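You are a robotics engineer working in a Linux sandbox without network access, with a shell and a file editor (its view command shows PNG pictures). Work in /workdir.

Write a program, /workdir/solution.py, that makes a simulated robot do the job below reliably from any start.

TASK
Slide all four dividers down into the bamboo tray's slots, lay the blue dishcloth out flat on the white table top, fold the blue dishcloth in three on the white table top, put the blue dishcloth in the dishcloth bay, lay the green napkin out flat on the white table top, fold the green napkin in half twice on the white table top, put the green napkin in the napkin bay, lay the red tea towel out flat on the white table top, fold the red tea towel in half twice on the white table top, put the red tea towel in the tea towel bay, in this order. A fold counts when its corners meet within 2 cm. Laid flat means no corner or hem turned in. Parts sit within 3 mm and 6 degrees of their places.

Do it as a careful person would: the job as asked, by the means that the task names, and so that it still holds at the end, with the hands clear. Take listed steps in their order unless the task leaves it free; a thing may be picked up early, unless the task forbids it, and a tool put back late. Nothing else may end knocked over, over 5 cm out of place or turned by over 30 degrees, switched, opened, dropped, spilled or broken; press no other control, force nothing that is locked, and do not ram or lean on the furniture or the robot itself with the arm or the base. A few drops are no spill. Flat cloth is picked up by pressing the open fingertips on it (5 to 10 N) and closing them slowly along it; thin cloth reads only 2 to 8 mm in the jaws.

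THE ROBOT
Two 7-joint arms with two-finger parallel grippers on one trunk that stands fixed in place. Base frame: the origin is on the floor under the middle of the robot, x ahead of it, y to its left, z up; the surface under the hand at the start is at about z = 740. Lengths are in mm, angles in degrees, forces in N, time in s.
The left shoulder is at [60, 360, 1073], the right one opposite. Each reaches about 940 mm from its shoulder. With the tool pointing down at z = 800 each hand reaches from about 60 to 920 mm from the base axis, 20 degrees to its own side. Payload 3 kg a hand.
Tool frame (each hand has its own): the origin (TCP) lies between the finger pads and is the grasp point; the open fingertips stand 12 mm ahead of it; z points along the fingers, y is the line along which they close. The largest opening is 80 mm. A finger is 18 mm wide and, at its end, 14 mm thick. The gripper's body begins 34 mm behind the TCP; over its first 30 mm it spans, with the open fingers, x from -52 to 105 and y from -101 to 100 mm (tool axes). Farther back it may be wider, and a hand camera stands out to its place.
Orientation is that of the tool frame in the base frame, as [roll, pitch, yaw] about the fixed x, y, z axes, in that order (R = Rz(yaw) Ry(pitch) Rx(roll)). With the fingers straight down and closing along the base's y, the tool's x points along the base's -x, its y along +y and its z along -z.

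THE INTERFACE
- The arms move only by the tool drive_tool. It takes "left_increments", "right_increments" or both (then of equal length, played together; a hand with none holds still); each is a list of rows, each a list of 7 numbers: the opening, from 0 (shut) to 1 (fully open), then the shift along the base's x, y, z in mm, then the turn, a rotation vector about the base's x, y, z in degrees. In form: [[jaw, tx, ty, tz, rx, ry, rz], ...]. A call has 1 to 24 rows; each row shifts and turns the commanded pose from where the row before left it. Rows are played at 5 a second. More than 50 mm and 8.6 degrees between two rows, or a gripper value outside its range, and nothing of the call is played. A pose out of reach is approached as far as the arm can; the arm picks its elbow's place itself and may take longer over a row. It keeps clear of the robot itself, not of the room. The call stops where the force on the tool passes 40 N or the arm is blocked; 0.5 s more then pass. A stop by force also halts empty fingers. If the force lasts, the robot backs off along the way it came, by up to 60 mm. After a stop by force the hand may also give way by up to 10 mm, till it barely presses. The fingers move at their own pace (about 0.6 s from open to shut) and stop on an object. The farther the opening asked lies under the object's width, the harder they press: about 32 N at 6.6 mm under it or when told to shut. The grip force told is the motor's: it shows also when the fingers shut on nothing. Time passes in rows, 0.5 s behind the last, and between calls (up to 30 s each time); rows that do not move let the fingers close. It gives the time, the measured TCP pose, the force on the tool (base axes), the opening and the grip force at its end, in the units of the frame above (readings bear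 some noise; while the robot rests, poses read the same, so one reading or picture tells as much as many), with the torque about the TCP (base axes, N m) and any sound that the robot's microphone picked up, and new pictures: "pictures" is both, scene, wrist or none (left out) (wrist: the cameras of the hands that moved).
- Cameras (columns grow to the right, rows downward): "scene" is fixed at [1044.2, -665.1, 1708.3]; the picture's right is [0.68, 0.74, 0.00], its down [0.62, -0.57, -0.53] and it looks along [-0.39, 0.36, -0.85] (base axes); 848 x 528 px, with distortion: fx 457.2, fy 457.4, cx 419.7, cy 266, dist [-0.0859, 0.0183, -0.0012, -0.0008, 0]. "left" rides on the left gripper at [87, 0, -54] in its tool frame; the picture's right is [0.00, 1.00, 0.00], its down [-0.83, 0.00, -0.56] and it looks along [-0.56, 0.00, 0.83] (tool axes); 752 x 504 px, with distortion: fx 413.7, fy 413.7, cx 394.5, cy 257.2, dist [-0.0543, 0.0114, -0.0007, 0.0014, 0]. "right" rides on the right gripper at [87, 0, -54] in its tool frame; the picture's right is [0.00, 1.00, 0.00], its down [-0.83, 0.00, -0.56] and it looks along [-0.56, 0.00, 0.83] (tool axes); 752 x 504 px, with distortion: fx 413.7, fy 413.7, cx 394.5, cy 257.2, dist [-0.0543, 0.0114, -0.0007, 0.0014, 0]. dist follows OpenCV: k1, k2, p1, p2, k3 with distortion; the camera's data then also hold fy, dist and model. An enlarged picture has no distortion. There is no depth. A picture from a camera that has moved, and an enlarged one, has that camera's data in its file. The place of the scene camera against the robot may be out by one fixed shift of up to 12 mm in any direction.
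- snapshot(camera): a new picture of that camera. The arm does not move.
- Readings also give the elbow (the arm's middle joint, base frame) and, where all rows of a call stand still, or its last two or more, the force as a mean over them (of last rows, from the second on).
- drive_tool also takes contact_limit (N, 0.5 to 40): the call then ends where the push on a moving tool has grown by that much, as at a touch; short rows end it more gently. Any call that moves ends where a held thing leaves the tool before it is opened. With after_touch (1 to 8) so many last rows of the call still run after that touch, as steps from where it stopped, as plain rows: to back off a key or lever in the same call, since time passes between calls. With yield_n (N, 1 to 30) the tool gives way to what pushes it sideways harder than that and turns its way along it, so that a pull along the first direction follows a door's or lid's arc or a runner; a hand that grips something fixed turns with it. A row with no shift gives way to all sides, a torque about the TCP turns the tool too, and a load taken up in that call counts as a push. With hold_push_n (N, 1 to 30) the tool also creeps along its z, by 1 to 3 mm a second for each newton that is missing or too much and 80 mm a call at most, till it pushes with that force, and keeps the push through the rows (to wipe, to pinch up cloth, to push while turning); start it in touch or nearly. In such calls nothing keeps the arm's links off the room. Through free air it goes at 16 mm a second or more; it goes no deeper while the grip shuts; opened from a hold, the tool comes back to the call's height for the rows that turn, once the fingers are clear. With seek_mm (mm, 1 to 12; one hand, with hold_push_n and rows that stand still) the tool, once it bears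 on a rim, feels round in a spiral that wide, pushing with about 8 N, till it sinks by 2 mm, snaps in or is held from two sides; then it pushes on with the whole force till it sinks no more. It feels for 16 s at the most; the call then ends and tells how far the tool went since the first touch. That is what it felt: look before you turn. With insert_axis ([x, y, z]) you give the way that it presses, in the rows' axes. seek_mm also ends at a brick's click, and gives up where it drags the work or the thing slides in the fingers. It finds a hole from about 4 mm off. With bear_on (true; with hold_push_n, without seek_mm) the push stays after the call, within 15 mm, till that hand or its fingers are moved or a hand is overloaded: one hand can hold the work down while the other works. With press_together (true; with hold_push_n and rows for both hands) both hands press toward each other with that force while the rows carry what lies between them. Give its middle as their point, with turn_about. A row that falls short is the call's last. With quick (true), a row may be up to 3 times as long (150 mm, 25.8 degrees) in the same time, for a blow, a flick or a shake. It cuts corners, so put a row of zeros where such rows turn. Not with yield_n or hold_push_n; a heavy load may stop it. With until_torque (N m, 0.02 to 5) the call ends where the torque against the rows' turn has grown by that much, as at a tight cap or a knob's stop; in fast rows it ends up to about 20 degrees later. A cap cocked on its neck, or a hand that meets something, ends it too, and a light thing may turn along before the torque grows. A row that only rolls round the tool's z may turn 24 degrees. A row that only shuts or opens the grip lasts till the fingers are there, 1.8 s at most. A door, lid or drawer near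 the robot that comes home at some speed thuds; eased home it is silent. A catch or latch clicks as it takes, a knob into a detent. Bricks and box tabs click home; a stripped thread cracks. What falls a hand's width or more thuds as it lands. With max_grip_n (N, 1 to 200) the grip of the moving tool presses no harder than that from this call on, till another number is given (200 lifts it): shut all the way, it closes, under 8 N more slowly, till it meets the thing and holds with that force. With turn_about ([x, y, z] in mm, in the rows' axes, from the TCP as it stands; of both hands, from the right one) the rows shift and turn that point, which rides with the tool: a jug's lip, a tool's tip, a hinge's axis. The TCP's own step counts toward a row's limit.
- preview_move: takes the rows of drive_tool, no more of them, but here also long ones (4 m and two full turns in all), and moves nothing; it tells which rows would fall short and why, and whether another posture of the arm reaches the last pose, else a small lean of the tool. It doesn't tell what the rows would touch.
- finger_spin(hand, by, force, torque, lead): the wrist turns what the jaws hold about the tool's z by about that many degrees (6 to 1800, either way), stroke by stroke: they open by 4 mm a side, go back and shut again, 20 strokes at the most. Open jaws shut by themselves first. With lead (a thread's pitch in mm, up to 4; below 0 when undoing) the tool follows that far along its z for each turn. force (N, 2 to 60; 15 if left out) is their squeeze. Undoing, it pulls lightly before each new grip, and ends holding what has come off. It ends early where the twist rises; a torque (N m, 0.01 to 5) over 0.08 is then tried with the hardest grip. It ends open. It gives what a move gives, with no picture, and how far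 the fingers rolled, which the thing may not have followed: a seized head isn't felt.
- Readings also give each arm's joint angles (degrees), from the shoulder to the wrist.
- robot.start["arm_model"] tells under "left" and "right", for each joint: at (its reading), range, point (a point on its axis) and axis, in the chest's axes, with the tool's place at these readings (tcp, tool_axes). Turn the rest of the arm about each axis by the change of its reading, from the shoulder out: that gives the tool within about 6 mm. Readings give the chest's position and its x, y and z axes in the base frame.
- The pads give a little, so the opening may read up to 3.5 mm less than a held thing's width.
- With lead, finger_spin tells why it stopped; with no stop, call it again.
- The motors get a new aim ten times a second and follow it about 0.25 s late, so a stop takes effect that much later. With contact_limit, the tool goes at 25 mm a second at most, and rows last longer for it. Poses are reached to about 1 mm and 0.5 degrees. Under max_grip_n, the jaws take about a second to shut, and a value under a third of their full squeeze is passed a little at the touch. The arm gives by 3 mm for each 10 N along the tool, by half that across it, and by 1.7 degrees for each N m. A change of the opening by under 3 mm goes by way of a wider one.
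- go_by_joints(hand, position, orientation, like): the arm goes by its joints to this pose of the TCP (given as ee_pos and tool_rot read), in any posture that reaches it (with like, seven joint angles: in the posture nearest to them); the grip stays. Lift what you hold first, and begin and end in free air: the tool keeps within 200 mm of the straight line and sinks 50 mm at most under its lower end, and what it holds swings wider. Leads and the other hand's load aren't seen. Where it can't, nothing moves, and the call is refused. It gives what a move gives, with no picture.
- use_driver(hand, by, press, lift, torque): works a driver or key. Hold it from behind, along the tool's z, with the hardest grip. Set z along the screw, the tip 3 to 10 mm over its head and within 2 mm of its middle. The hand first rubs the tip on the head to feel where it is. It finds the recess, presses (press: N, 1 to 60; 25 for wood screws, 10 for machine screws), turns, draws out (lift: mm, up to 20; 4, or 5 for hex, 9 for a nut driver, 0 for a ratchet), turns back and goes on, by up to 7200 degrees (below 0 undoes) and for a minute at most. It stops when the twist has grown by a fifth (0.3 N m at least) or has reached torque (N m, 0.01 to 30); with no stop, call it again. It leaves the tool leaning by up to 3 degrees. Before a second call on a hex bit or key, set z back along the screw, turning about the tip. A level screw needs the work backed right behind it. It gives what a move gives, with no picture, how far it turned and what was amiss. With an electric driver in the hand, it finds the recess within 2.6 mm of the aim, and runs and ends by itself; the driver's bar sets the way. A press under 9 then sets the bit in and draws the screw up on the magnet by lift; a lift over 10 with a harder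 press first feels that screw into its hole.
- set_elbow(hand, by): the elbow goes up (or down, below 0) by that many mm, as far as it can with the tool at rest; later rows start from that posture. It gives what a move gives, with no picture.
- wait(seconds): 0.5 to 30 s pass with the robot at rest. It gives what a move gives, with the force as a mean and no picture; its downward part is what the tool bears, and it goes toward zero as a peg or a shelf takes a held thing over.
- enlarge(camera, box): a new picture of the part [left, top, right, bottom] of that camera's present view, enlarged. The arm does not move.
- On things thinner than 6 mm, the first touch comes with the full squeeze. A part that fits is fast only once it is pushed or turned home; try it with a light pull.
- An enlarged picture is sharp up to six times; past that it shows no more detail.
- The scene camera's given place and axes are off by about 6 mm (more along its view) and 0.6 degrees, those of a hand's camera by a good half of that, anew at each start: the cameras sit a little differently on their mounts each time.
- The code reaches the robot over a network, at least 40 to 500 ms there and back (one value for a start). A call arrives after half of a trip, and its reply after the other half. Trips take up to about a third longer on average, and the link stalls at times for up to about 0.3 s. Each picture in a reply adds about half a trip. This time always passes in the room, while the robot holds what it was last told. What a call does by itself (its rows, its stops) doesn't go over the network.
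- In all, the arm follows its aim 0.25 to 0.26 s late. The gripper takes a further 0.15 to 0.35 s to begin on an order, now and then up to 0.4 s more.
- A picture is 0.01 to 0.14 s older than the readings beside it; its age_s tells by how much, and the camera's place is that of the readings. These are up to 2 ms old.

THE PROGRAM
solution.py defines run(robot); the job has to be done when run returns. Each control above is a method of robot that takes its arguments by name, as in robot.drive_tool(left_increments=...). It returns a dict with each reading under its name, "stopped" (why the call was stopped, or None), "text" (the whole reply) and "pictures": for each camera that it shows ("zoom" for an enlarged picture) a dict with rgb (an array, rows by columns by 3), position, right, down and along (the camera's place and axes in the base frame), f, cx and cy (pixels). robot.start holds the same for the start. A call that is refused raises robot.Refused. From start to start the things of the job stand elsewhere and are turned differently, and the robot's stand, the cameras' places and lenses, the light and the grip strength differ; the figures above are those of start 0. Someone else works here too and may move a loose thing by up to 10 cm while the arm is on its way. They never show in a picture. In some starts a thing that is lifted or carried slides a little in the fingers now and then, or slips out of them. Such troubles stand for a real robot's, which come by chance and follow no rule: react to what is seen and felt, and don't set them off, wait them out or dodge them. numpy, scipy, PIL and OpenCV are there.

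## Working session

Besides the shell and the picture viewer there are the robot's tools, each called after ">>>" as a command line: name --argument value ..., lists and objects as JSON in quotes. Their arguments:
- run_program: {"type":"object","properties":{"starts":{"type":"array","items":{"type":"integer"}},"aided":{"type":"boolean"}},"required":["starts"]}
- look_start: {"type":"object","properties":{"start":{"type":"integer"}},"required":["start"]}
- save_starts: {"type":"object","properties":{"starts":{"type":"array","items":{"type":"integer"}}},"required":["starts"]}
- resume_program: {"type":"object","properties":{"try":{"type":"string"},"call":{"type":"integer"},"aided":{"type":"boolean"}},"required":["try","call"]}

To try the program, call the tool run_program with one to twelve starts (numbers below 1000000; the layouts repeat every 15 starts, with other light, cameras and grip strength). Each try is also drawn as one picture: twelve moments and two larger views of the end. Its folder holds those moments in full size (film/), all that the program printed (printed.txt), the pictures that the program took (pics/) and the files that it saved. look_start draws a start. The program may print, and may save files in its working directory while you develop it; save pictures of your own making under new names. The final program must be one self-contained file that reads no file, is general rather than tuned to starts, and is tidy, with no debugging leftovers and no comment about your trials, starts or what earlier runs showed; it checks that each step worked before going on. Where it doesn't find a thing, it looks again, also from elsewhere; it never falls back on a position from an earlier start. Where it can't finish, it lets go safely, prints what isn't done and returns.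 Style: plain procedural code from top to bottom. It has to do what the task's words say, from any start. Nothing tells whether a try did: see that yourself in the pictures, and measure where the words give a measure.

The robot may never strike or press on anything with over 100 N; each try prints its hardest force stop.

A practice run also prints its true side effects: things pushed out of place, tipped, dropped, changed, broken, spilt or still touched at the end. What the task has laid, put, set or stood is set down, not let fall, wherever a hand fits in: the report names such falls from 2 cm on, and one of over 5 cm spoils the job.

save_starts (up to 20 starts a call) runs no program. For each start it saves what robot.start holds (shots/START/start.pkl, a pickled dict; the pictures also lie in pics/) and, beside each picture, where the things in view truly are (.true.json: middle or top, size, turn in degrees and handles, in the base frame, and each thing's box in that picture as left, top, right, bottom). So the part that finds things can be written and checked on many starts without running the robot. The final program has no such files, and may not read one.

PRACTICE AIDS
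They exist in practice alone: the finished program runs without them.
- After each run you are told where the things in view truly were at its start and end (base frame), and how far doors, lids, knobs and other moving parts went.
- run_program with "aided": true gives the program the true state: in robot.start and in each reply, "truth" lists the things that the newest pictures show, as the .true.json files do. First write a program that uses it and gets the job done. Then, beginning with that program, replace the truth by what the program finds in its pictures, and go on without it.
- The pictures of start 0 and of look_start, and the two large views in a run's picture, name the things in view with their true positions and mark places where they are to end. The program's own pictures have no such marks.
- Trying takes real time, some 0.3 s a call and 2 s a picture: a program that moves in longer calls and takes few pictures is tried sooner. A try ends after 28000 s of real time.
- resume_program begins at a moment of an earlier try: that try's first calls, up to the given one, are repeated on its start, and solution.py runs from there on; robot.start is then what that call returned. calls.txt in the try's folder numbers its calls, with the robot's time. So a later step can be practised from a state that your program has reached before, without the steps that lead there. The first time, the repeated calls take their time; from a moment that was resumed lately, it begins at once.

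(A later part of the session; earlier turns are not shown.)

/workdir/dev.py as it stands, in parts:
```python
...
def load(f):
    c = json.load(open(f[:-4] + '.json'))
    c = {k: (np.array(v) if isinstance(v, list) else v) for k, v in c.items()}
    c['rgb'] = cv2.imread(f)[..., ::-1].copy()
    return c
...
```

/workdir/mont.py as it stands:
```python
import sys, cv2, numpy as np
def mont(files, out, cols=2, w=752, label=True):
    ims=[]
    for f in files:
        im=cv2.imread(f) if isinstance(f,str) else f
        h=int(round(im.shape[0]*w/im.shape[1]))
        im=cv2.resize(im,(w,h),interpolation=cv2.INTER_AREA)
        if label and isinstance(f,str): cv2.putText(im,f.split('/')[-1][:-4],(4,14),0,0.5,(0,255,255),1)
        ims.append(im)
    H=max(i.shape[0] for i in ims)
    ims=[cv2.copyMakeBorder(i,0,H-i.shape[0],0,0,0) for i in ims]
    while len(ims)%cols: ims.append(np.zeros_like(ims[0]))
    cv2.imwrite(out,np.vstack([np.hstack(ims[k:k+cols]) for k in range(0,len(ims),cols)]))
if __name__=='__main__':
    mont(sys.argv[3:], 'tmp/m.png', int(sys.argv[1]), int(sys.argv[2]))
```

View /workdir/tmp/m.png

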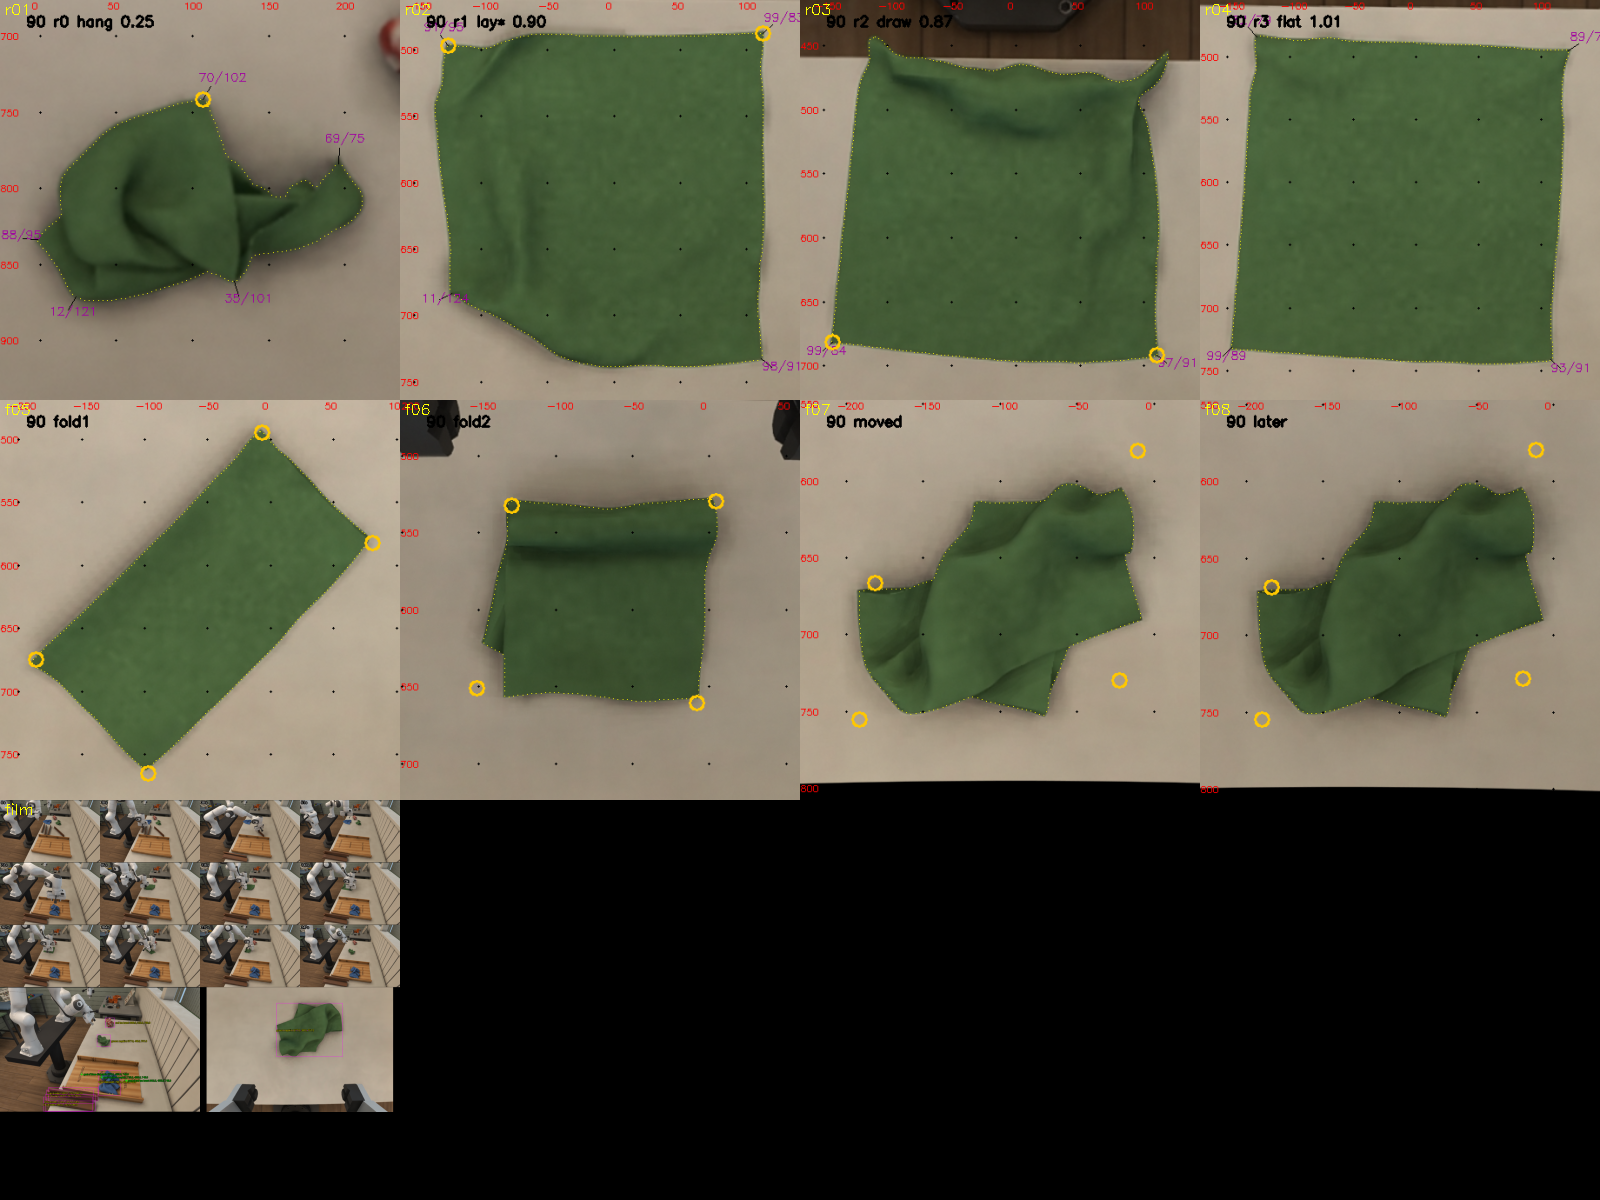

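```bash
cd /workdir; python3 mont.py 5 320 runs/027_start89/r0*.png runs/027_start89/f0*.png runs/027_start95/r0*.png runs/027_start95/f0*.png runs/027_start89/z0*.png runs/027_start90/z0*.png; cp tmp/m.png tmp/m1.png; python3 mont.py 8 230 runs/027_start84/r0*.png runs/027_start84/r1*.png runs/027_start85/r0*.png runs/027_start88/r0*.png  runs/027_start91/r0*.png; cp tmp/m.png tmp/m2.png;  python3 mont.py 8 230 runs/027_start86/r0*.png runs/027_start92/r0*.png runs/027_start87/r0*.png runs/027_start93/r0*.png  runs/027_start94/r0*.png; cp tmp/m.png tmp/m3.png
```

```text
(no output)
```

View /workdir/tmp/m1.png

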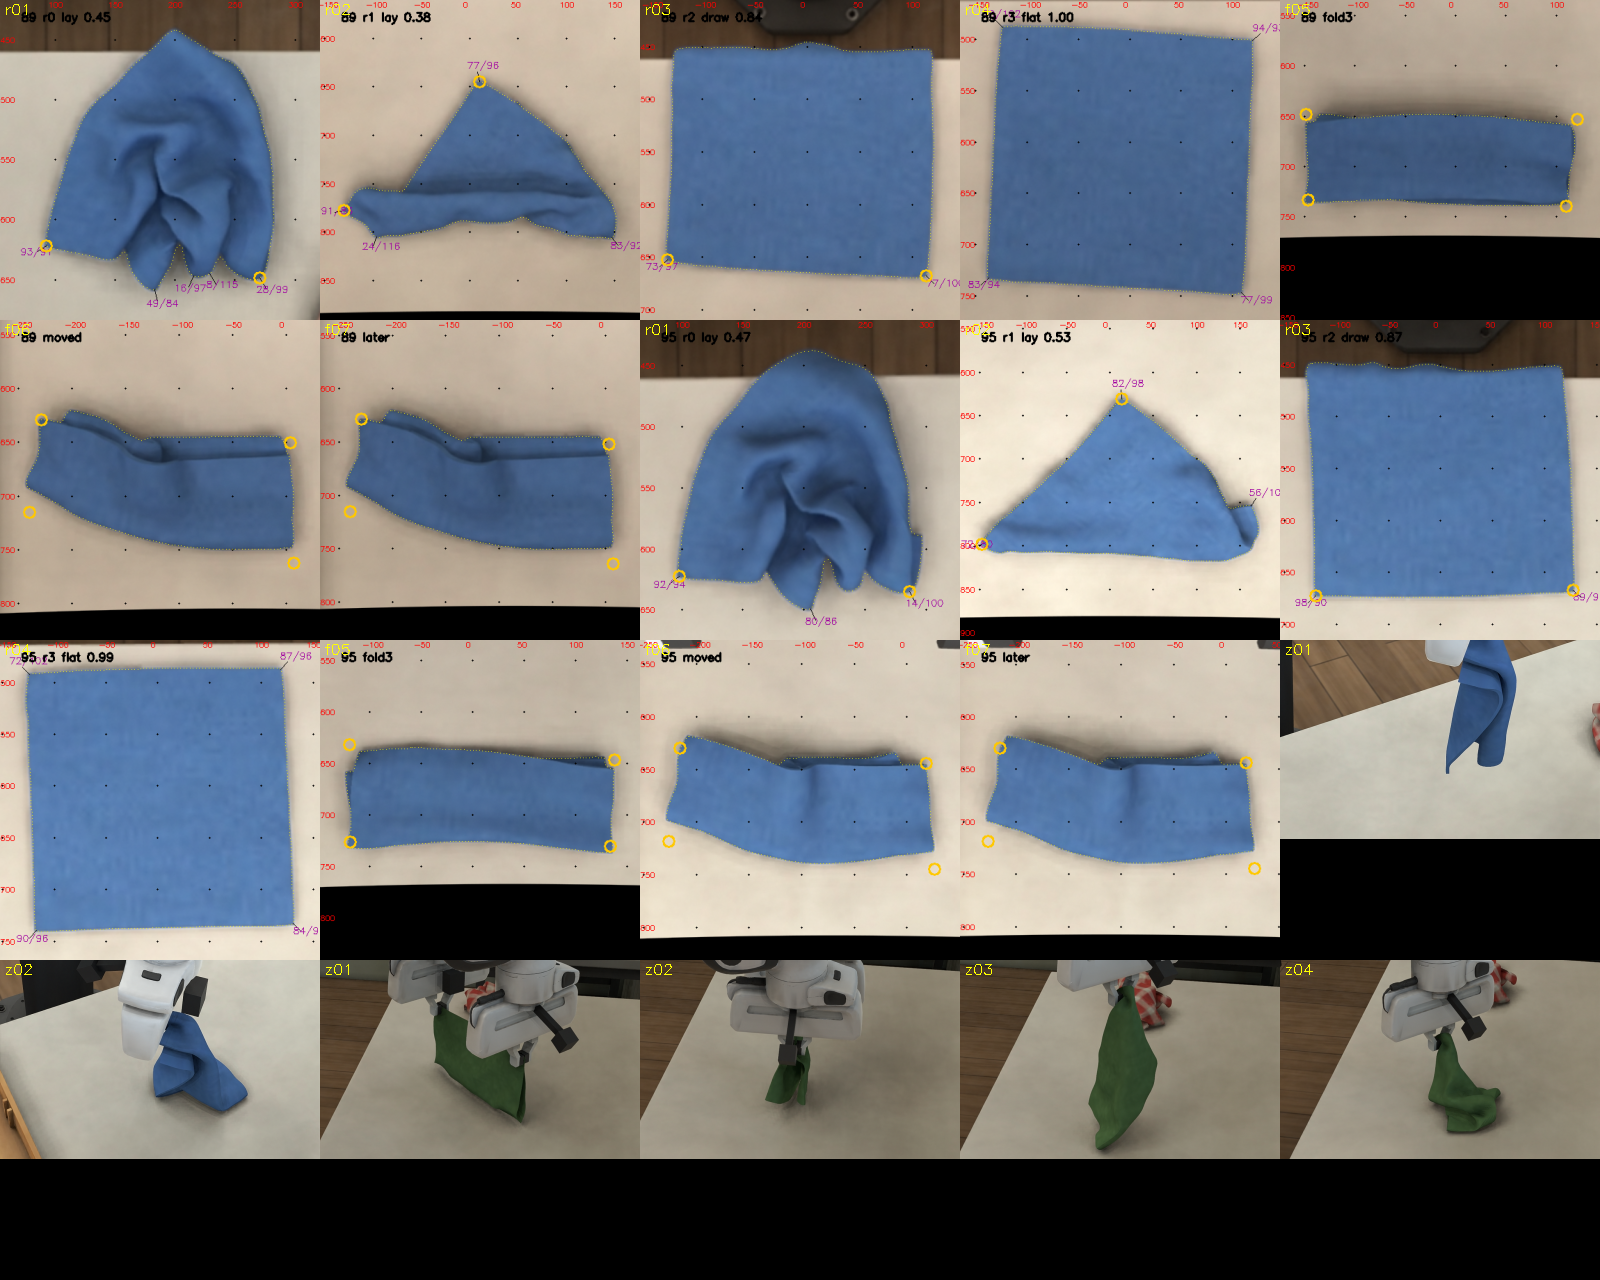

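View /workdir/tmp/m2.png

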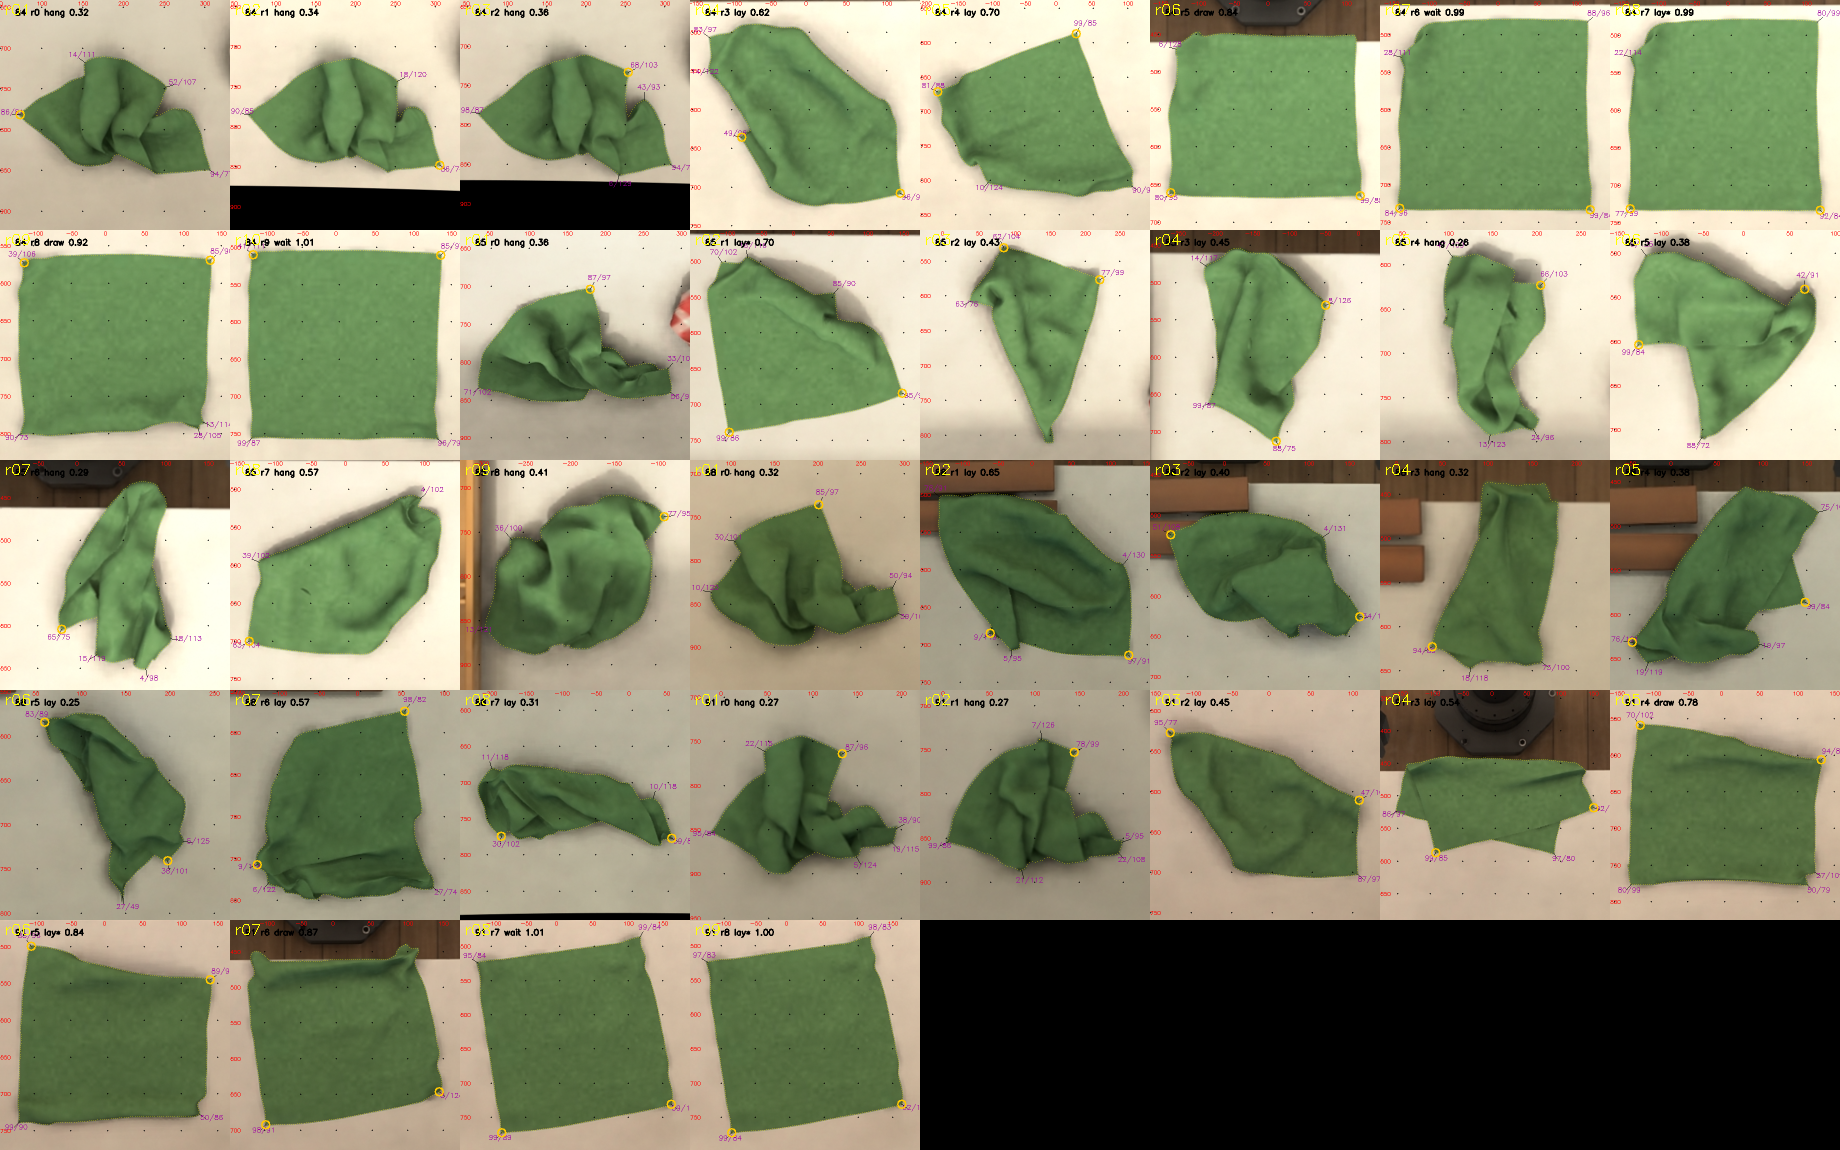

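View /workdir/tmp/m3.png

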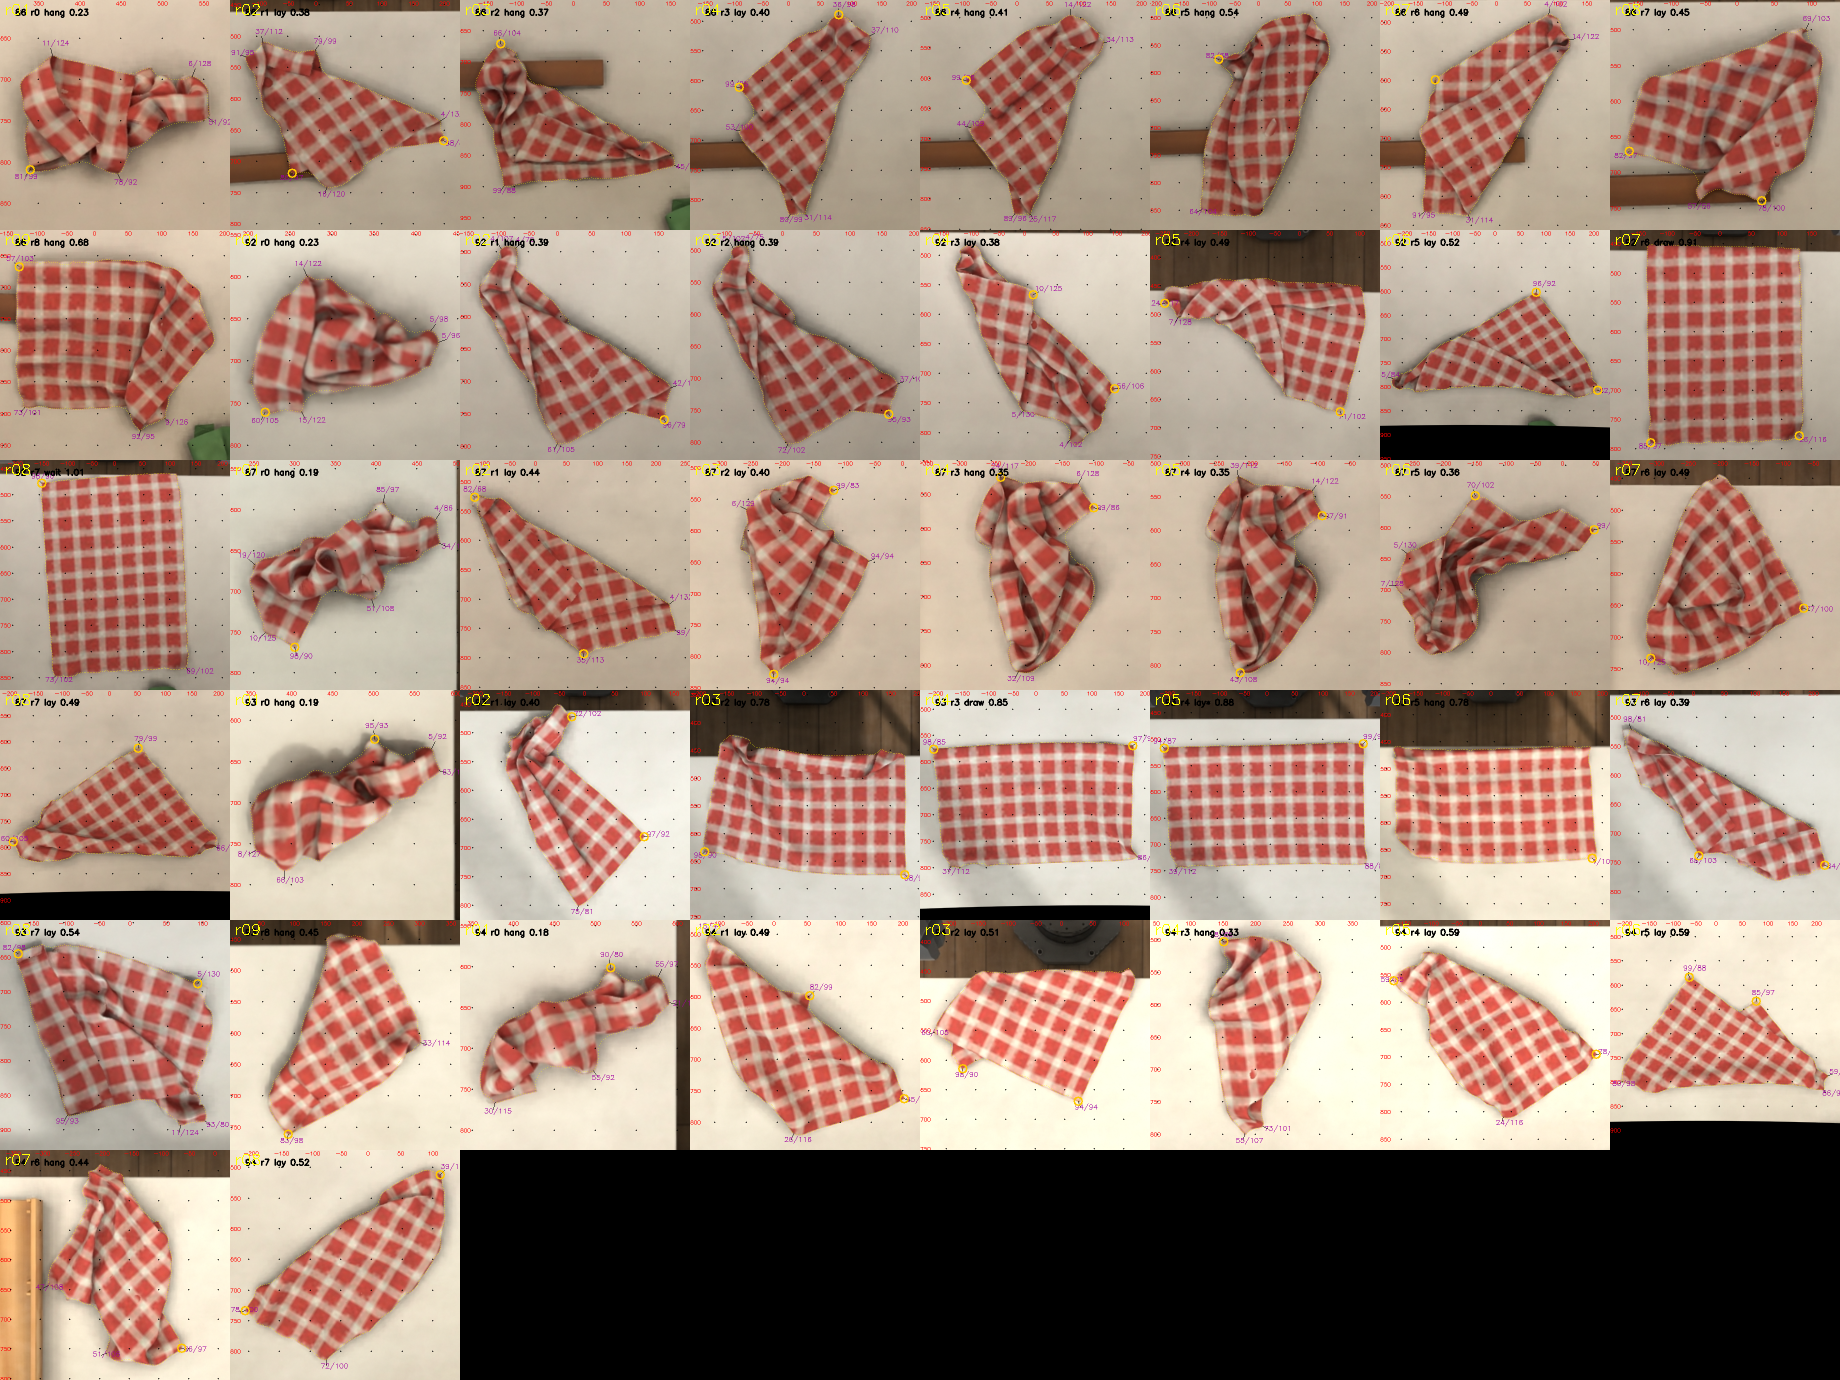

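```bash
cd /workdir; python3 - <<'E'
import json,glob
t=json.load(open(sorted(glob.glob('shots/0/pics/*scene*.true.json'))[0]))
for x in (t if isinstance(t,list) else t.get('things',t)):
    if any(k in str(x.get('name')) for k in ('cloth','napkin','towel','table')): print(x)
E
tail -30 runs/027_start90/calls.txt | cut -c1-160; grep -n "fold3\|moved" runs/027_start89/notes.txt runs/027_start95/notes.txt; python3 mont.py 2 800 runs/027_start90/z02.png runs/027_start90/z01.png runs/027_start89/z01.png runs/027_start89/z02.png
```

```text
{'name': 'blue dishcloth', 'centre': [560.0, 104.0, 755.0], 'corners': [[468.0, 154.0, 746.0], [438.0, 94.0, 754.0], [620.0, -4.0, 743.0], [635.0, 171.0, 744.0]], 'top_z': 790.0, 'box': [465, 160, 535, 221]}
{'name': 'white table top', 'top': [820.0, -200.0, 740.0], 'size': [1380.0, 700.0], 'yaw': -90.0}
{'name': 'dishcloth bay', 'top': [575.0, -555.0, 745.0], 'size': [296.0, 115.0], 'yaw': -90.0}
{'name': 'green napkin', 'centre': [815.0, 99.0, 756.0], 'corners': [[817.0, 207.0, 741.0], [777.0, 195.0, 745.0], [791.0, 15.0, 749.0], [865.0, 24.0, 744.0]], 'top_z': 788.0, 'box': [539, 215, 593, 273]}
{'name': 'napkin bay', 'top': [725.0, -555.0, 745.0], 'size': [296.0, 161.0], 'yaw': -90.0}
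{'name': 'red tea towel', 'centre': [696.0, 326.0, 766.0], 'corners': [[695.0, 447.0, 741.0], [637.0, 371.0, 741.0], [693.0, 222.0, 753.0], [754.0, 259.0, 743.0]], 'top_z': 810.0, 'box': [560, 147, 610, 201]}
{'name': 'tea towel bay', 'top': [902.0, -555.0, 745.0], 'size': [296.0, 168.0], 'yaw': -90.0}
64 169.5 s drive_tool
65 171.6 s drive_tool
66 172.8 s drive_tool
67 175.0 s drive_tool
68 180.0 s drive_tool
69 183.5 s drive_tool
70 185.2 s drive_tool
71 194.0 s drive_tool
72 198.7 s drive_tool
73 198.9 s enlarge
74 201.6 s drive_tool
75 203.8 s drive_tool
76 205.0 s drive_tool
77 208.4 s drive_tool
78 213.2 s drive_tool
79 214.7 s drive_tool
80 216.4 s drive_tool
81 217.7 s drive_tool
82 220.2 s drive_tool
83 225.8 s drive_tool
84 226.9 s drive_tool
85 227.1 s enlarge
86 229.8 s drive_tool
87 230.1 s enlarge
88 232.2 s drive_tool
89 233.6 s drive_tool
90 234.7 s drive_tool
91 236.5 s drive_tool
92 245.9 s wait
93 246.9 s drive_tool
runs/027_start89/notes.txt:16:[57] fold3 159.8 area 22340 [ 84.85 256.17  87.6  269.79] [7.12 9.48]
runs/027_start89/notes.txt:20:[71] moved 185.0 area 23153 [ 86.96 250.66 112.16 232.58] [15.45 19.66]
runs/027_start95/notes.txt:16:[57] fold3 170.3 area 22808 [ 94.48 253.05  84.06 257.96] [ 8.44 13.01]
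runs/027_start95/notes.txt:20:[71] moved 200.7 area 22502 [ 89.11 254.17 101.23 234.7 ] [15.23 18.25]
```

View /workdir/tmp/m.png

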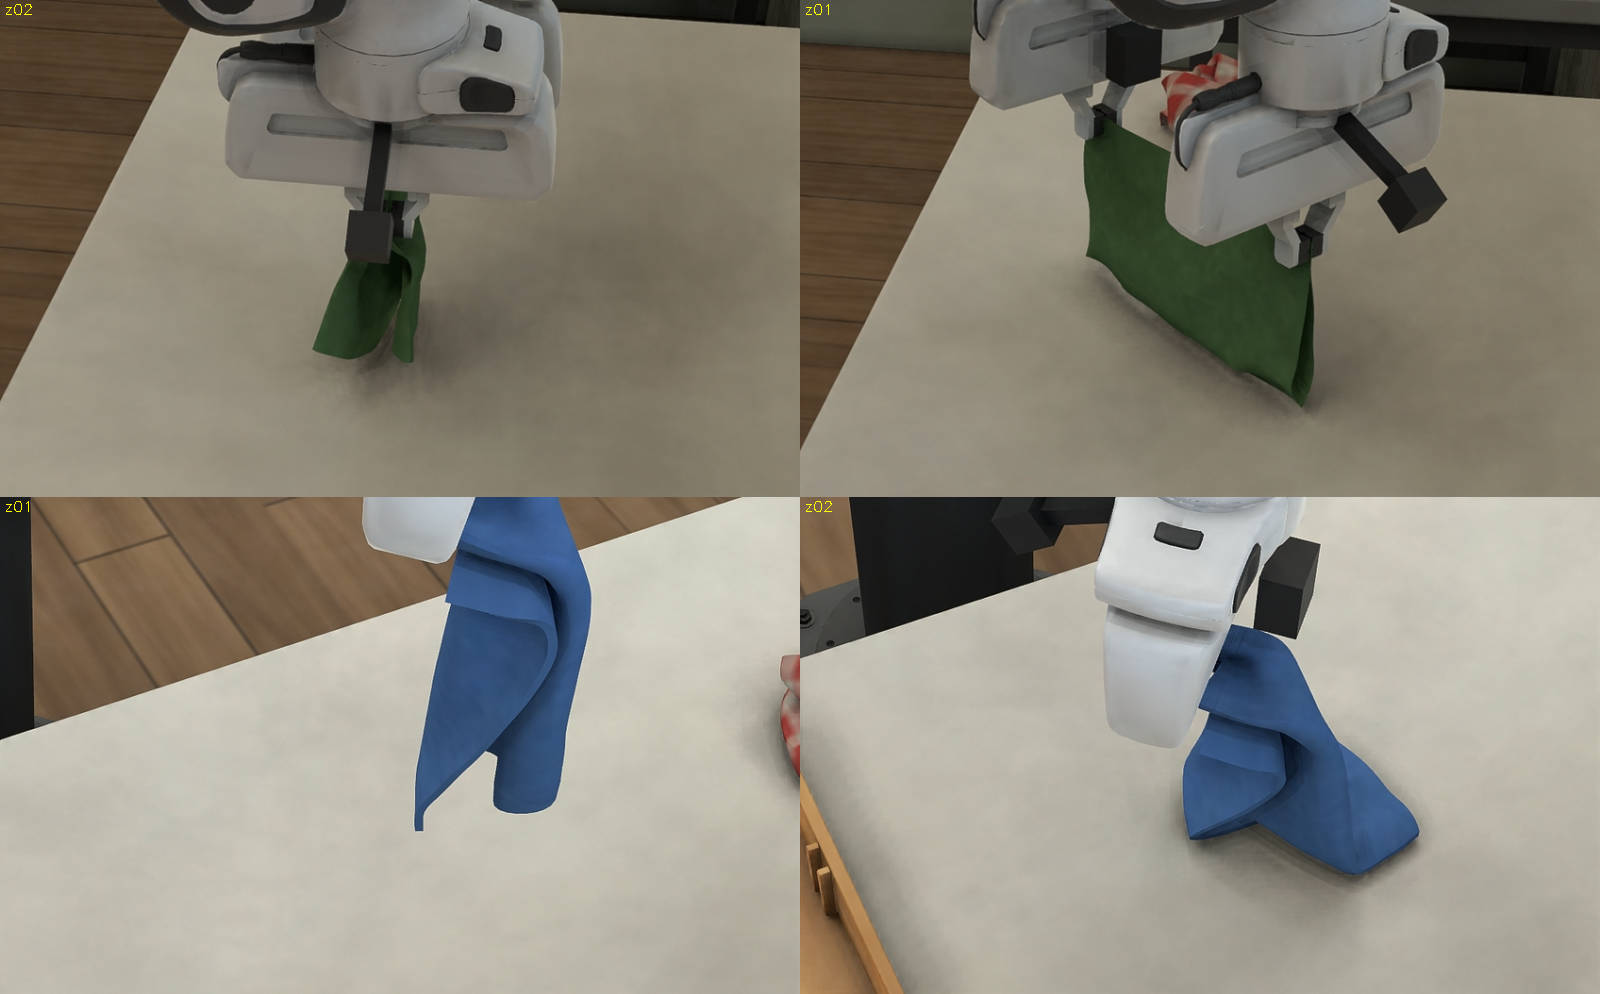

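```bash
cd /workdir; cut -c1-200 runs/027_start89/notes.txt; python3 - <<'E'
import pickle
s=pickle.load(open('shots/0/start.pkl','rb'))
for h in ('left','right'):
    m=s['arm_model'][h]
    print(h,[ (j['at'],j['range']) for j in (m['joints'] if 'joints' in m else m)] if not isinstance(m,dict) or 'joints' in m else m)
E
cat res7.py; sed -n 1,140p src/d_dividers.py
```

```text
[5] calibrated [ 753.15 -454.37  740.      0.04    0.      0.  ] 435 [ 1.06  2.71  3.12  0.28 -0.36 -0.21] [np.float32(0.22941957), np.float32(0.0060876403)] 462.0
[19] left 170 [-1.25  2.22  1.12 -0.33 -0.16  0.01]
[21] blue dishcloth bite 0 63.8
[22] round 0 66.5 lay share 0.45 [223.19 209.18 149.82 118.11] [21.88 18.89]
[26] pinch [42, 42] 0 [759.    5.2 755.9   7.3] [759.2   6.6   9.1  43.3 755.9   7.1   5.8   8.6] 7.3
[28] stretched 162 270 [(8.9, 44.2, -1.7), (5.6, 6.9, 2.6)] stopped in row 13 (right hand): the force on the tool change
[29] laid [8.9, 5.5] None
[32] round 1 94.8 lay share 0.379 [161.35 280.85 161.35 280.85] [ 79.89 112.45]
[36] pinch [42, 42] 0 [758.8   6.4 757.9   6.6] [758.9   8.1   5.7   9.3 757.7   7.8   5.5   9.8] 7.4
[38] stretched 171 203 [(5.4, 7.7, -2.2), (5.7, 8.4, 2.4)] stopped in row 6 (left hand): the force on the tool changed 
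[39] laid [5.4, 5.3] None
[42] round 2 123.1 draw share 0.842 [207.49 250.39 216.59 246.15] [6.57 5.27]
[46] drawn [(np.float64(756.2), [-1.4, -0.1, 5.2]), (np.float64(756.2), [-0.8, 0.1, 4.7])] None
[48] round 3 135.7 flat share 0.995 [250.86 250.95 249.41 247.7 ] [3.62 5.39]
[53] pinch [42, 42] 0 [756.    7.8 755.9   8.1] [756.1   8.2   3.6   5.7 756.1   8.2   5.8   7.7] 7.4
[57] fold3 159.8 area 22340 [ 84.85 256.17  87.6  269.79] [7.12 9.48]
[63] pinch [76] 2 [752.3   5.9] [752.3   1.4  11.8   5. ] 3.3
[65] watch hung 1 [(7.6, 31.4)]
[67] watch half 2 [(7.6, 31.0)]
[71] moved 185.0 area 23153 [ 86.96 250.66 112.16 232.58] [15.45 19.66]
[73] later 194.9 area 23283 [ 87.18 251.31 112.51 233.82] [14.87 19.08]
left {'at': [11.56, 15.39, 4.51, 108.13, -1.44, 56.54, 16.7], 'range': [[-164.0, 164.0], [-99.0, 99.0], [-164.0, 164.0], [6.0, 174.0], [-164.0, 164.0], [-33.0, 179.0], [-209.0, 119.0]], 'point': [[60.0, 360.0, 0.0], [60.0, 360.0, 0.0], [142.1, 343.2, 304.7], [218.5, 321.0, 282.9], [569.5, 217.8, 140.0], [569.5, 217.8, 140.0], [653.8, 192.6, 33.0]], 'axis': [[0.0, 0.0, -1.0], [0.2004, 0.9797, 0.0], [-0.2599, 0.0532, -0.9642], [0.274, 0.9615, -0.0208], [-0.7991, 0.2397, 0.5513], [0.2873, 0.9578, 0.0001], [-0.0001, 0.0, 1.0]], 'slides': [False, False, False, False, False, False, False], 'tcp': [653.9, 192.6, -67.0], 'tool_axes': [[-1.0, -0.0001, -0.0001], [-0.0001, 1.0, 0.0], [0.0001, 0.0, -1.0]]}
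right {'at': [6.87, -6.65, 5.63, 131.48, 0.8, 55.14, 12.01], 'range': [[-164.0, 164.0], [-99.0, 99.0], [-164.0, 164.0], [6.0, 174.0], [-164.0, 164.0], [-33.0, 179.0], [-209.0, 119.0]], 'point': [[60.0, -360.0, 0.0], [60.0, -360.0, 0.0], [23.6, -364.4, 313.9], [103.6, -346.6, 323.4], [457.7, -270.1, 171.6], [457.7, -270.1, 171.6], [543.8, -251.8, 64.6]], 'axis': [[0.0, 0.0, 1.0], [-0.1197, 0.9928, 0.0], [-0.1151, -0.0139, 0.9933], [-0.2158, 0.9764, -0.0114], [0.8026, 0.1708, -0.5716], [-0.2081, 0.9781, 0.0], [0.0, 0.0001, -1.0]], 'slides': [False, False, False, False, False, False, False], 'tcp': [543.8, -251.8, -35.4], 'tool_axes': [[-1.0, 0.0, 0.0], [0.0, 1.0, 0.0001], [0.0, 0.0001, -1.0]]}
exec(open('/workdir/head.py').read())
def run(robot):
    robot = dev.resumed(globals(), robot); name = 'green napkin'; state.update(bite=0, press=8); watcher(70)
    q = np.array([[580, -80, 742], [712, -92, 742], [712, 35, 742], [575, 47, 742.]])
    carry_by_corner(q, 0, 27, np.array([660, -60, TABLE]), 90, TABLE)
    outline, q = show(name, np.array([660, -60, TABLE]), 'moved')


# ---------------------------------------------------------------- putting the dividers in

GRIP_HEIGHT = 36.0
CARRY_HEIGHT = TABLE + TRAY_RIM + GRIP_HEIGHT + 22


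def survey():
    """Find the table's edge and the tray, and learn how the right camera sits on its mount."""
    views, pose = [], None
    for target, tilt in (((700, -480), 24), ((620, -300), 0), ((620, -650), 0)):
        if pose is None:
            views.append(look("right", target, 500, 0, park("left"), tilts=(tilt,)))
            state["edge"] = table_edge(views)
            pose = None if state["edge"] is None else search_tray(views)
    for _ in range(3):
        if pose is None:
            return False
        views = [look("right", pose[:2] + [20, 0], 420, 170),
                 look("right", pose[:2] + [0, 20], 420, 90),
                 look("right", pose[:2] + [-100, 20], 300, 50, tilts=(34,)),
                 look("right", pose[:2] + [-110, 0], 380, 0, tilts=(20,))]
        pose = search_tray(views[1:2])
        if pose is not None:
            pose = fit_outline(views[1:2], TRAY, pose, (16, 6))[0]
            pose, points, mount = fit_outline(views, TRAY, pose, (14, 8, 4, 2), calibrate=True)
            views = [remounted(v, mount) for v in views]
            if all(len(fit_outline([v], TRAY, pose, (2,), free=[])[1]) > 30 for v in views):
                break
    else:
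        return False
    state["mount"]["right"] = mount
    state["edge"] = table_edge(views) or state["edge"]
    state["tray"] = pose
    labels = [placed(pose, [[(side * x + dx, y, TRAY_FLOOR) for y in range(-44, 45, 2)]
                            for x in BAYS.values() for dx in (-5, 0, 5)]) for side in (1, -1)]
    lettering = [np.abs(np.diff(sample(views[1]["logs"], project(views[1], p))[..., 0], 2)).mean() for p in labels]
    state["way round"] = 1 if lettering[0] > lettering[1] else -1
    print("calibrated", pose, len(points), mount, lettering, state["edge"])
    return True


def locate_tray():
    """Measure the tray's pose anew; gives the picture, or None where the tray isn't found."""
    for height, yaw in ((420, 90), (480, 150), (500, 30)):
        view = look("right", state["tray"][:2] + [0, 20], height, yaw)
        pose, points, _ = fit_outline([view], tray_shape(), state["tray"], (10, 4, 2))
        if not tray_is_pinned(points):
            pose = search_tray([view])
            if pose is None:
                continue
            pose, points, _ = fit_outline([view], tray_shape(), pose, (24, 10, 4, 2))
        if tray_is_pinned(points):
            state["tray"] = pose
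            print("tray", pose[[0, 1, 3]], len(points))
            return view
    return None


def slot_place(n, tray=None):
    return placed(state["tray"] if tray is None else tray, [slot_offset(n), 0, 0])


def holds(hand, width):
    return abs(opening(hand) - width) < 4


def let_go_of_wood(hand="right", gap=28):
    go(way(hand, jaw=gap), way(hand, at(aim(hand)[0], max(aim(hand)[0][2], CARRY_HEIGHT) + 10), speed=200))


def slide_tray(goal):
    """Slide the tray over the table to a pose, by the seated divider that is best in reach."""
    def ease(n):
        ends = [slot_place(n, pose) + (TRAY_RIM + 30) * UP for pose in (state["tray"], goal)]
        return min(0, *[reach_margin("right", p, DOWN) for p in ends]) - abs(slot_offset(n)) / 50

    n = max(state["filled"], key=ease)
    grip, R = slot_place(n) + (TRAY_FLOOR + GRIP_HEIGHT - 4) * UP, tool(state["tray"][3] + 90)
    go(way("right", at(grip, CARRY_HEIGHT), R, 36, speed=450))
    if not go(way("right", grip + 25 * UP), way("right", grip, speed=60))["stopped"]:
        go(way("right", jaw=0))
        if holds("right", DIVIDER_THICKNESS):
            go(way("right", at(slot_place(n, goal), grip[2]), tool(goal[3] + 90), speed=110))
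            state["tray"] = goal.copy()
    let_go_of_wood()


def finger_room(p, R, gap, others):
    """How far the open fingers stay from the tray and from the other dividers."""
    points = [(x, side * (gap / 2 + y), z) for x in (-9, 9) for side in (-1, 1)
              for y, z in ((0, 12), (7, 12), (14, 12), (7, 4), (14, 4), (14, -4), (19, -11), (24, -18), (12, -18), (30, -28))]
    things = [(tray_shape(), state["tray"])] + [(DIVIDER, other) for other in others]
    return min(distance_to(shape, pose, p + np.array(points) @ R.T).min() for shape, pose in things)


def free_spot(views, others):
    """The pose in which a divider could stand clear of everything, where both hands reach it."""
    box = (state["edge"] + 15, 800, state["tray"][1] + 100, state["tray"][1] + 700)
    grid = plane_grid(box, TABLE + 20, 5.0)
    free = (table_map(views, box, TABLE, 5.0, lambda logs: is_table(logs) | is_walnut(logs)) > 0.4) & ~inside_tray(grid, 5)
    for other in others:
        free &= distance_to(DIVIDER, other, grid) > 3
    room = 5 * ndimage.distance_transform_edt(np.pad(ndimage.binary_closing(free, iterations=1), 1))[1:-1, 1:-1]
    far = np.maximum(np.linalg.norm(grid[..., :2] + [0, 55] - SHOULDER["left"][:2], axis=-1) - 740, 0)
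    best = (-np.inf, None)
    for yaw in range(60, 121, 3):
        line = np.zeros((61, 61), bool)
        line[tuple(np.int32(np.outer(heading(yaw)[:2], np.arange(-30, 31)) + 30.5))] = True
        score = np.minimum(ndimage.minimum_filter(room, footprint=line, mode="constant"), 55) - far / 3 - abs(yaw - 90) / 8
        if score.max() > best[0]:
            best = (score.max(), np.r_[grid.reshape(-1, 3)[score.argmax()], yaw, 0, 0])
    return best[1]


def stand_divider_down(hand, spot, R):
    """Stand the held divider on the table with the fingers over this spot, pressed level, and let go."""
    height = max(aim(hand)[0][2], CARRY_HEIGHT + 20)
    go(way(hand, at(aim(hand)[0], height), speed=120), way(hand, at(spot, height), R, speed=200))
    if holds(hand, DIVIDER_THICKNESS):
        go(way(hand, at(spot, TABLE + 75), speed=120))
        go(way(hand, at(spot, TABLE + 14), speed=25), contact_limit=8)
    let_go_of_wood(hand, 24)


def fetch_divider(pose):
    """Draw a divider that stands beyond upright reach nearer, with the hand leaning out to it."""
    yaw = pose[3] % 180
    choices = [(lean, along) for lean in range(0, 23, 2) for along in sorted(range(-120, 121, 20), key=abs)]
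    choices.sort(key=lambda c: c[0] + abs(c[1]) / 12)
    margins = [reach_margin("right", placed(pose, [along, 0, 13]), tool(yaw, lean, yaw - 90)) for lean, along in choices]
    lean, along = choices[int(np.argmax(np.minimum(margins, 1)))]
    grip, R = placed(pose, [along, 0, 13]), tool(yaw, lean, yaw - 90)
    print("fetch", pose[[0, 1, 3]], lean, along)
    go(way("right", grip - 80 * R[:, 2] - 15 * heading(yaw - 90), R, 44, speed=450))
    if not go(way("right", grip - 25 * R[:, 2]), way("right", grip, speed=100))["stopped"]:
        go(way("right", jaw=0))
        if holds("right", DIVIDER_THICKNESS):
            nearer = grip + [min(720 - pose[0], -60), 10, 1]
```

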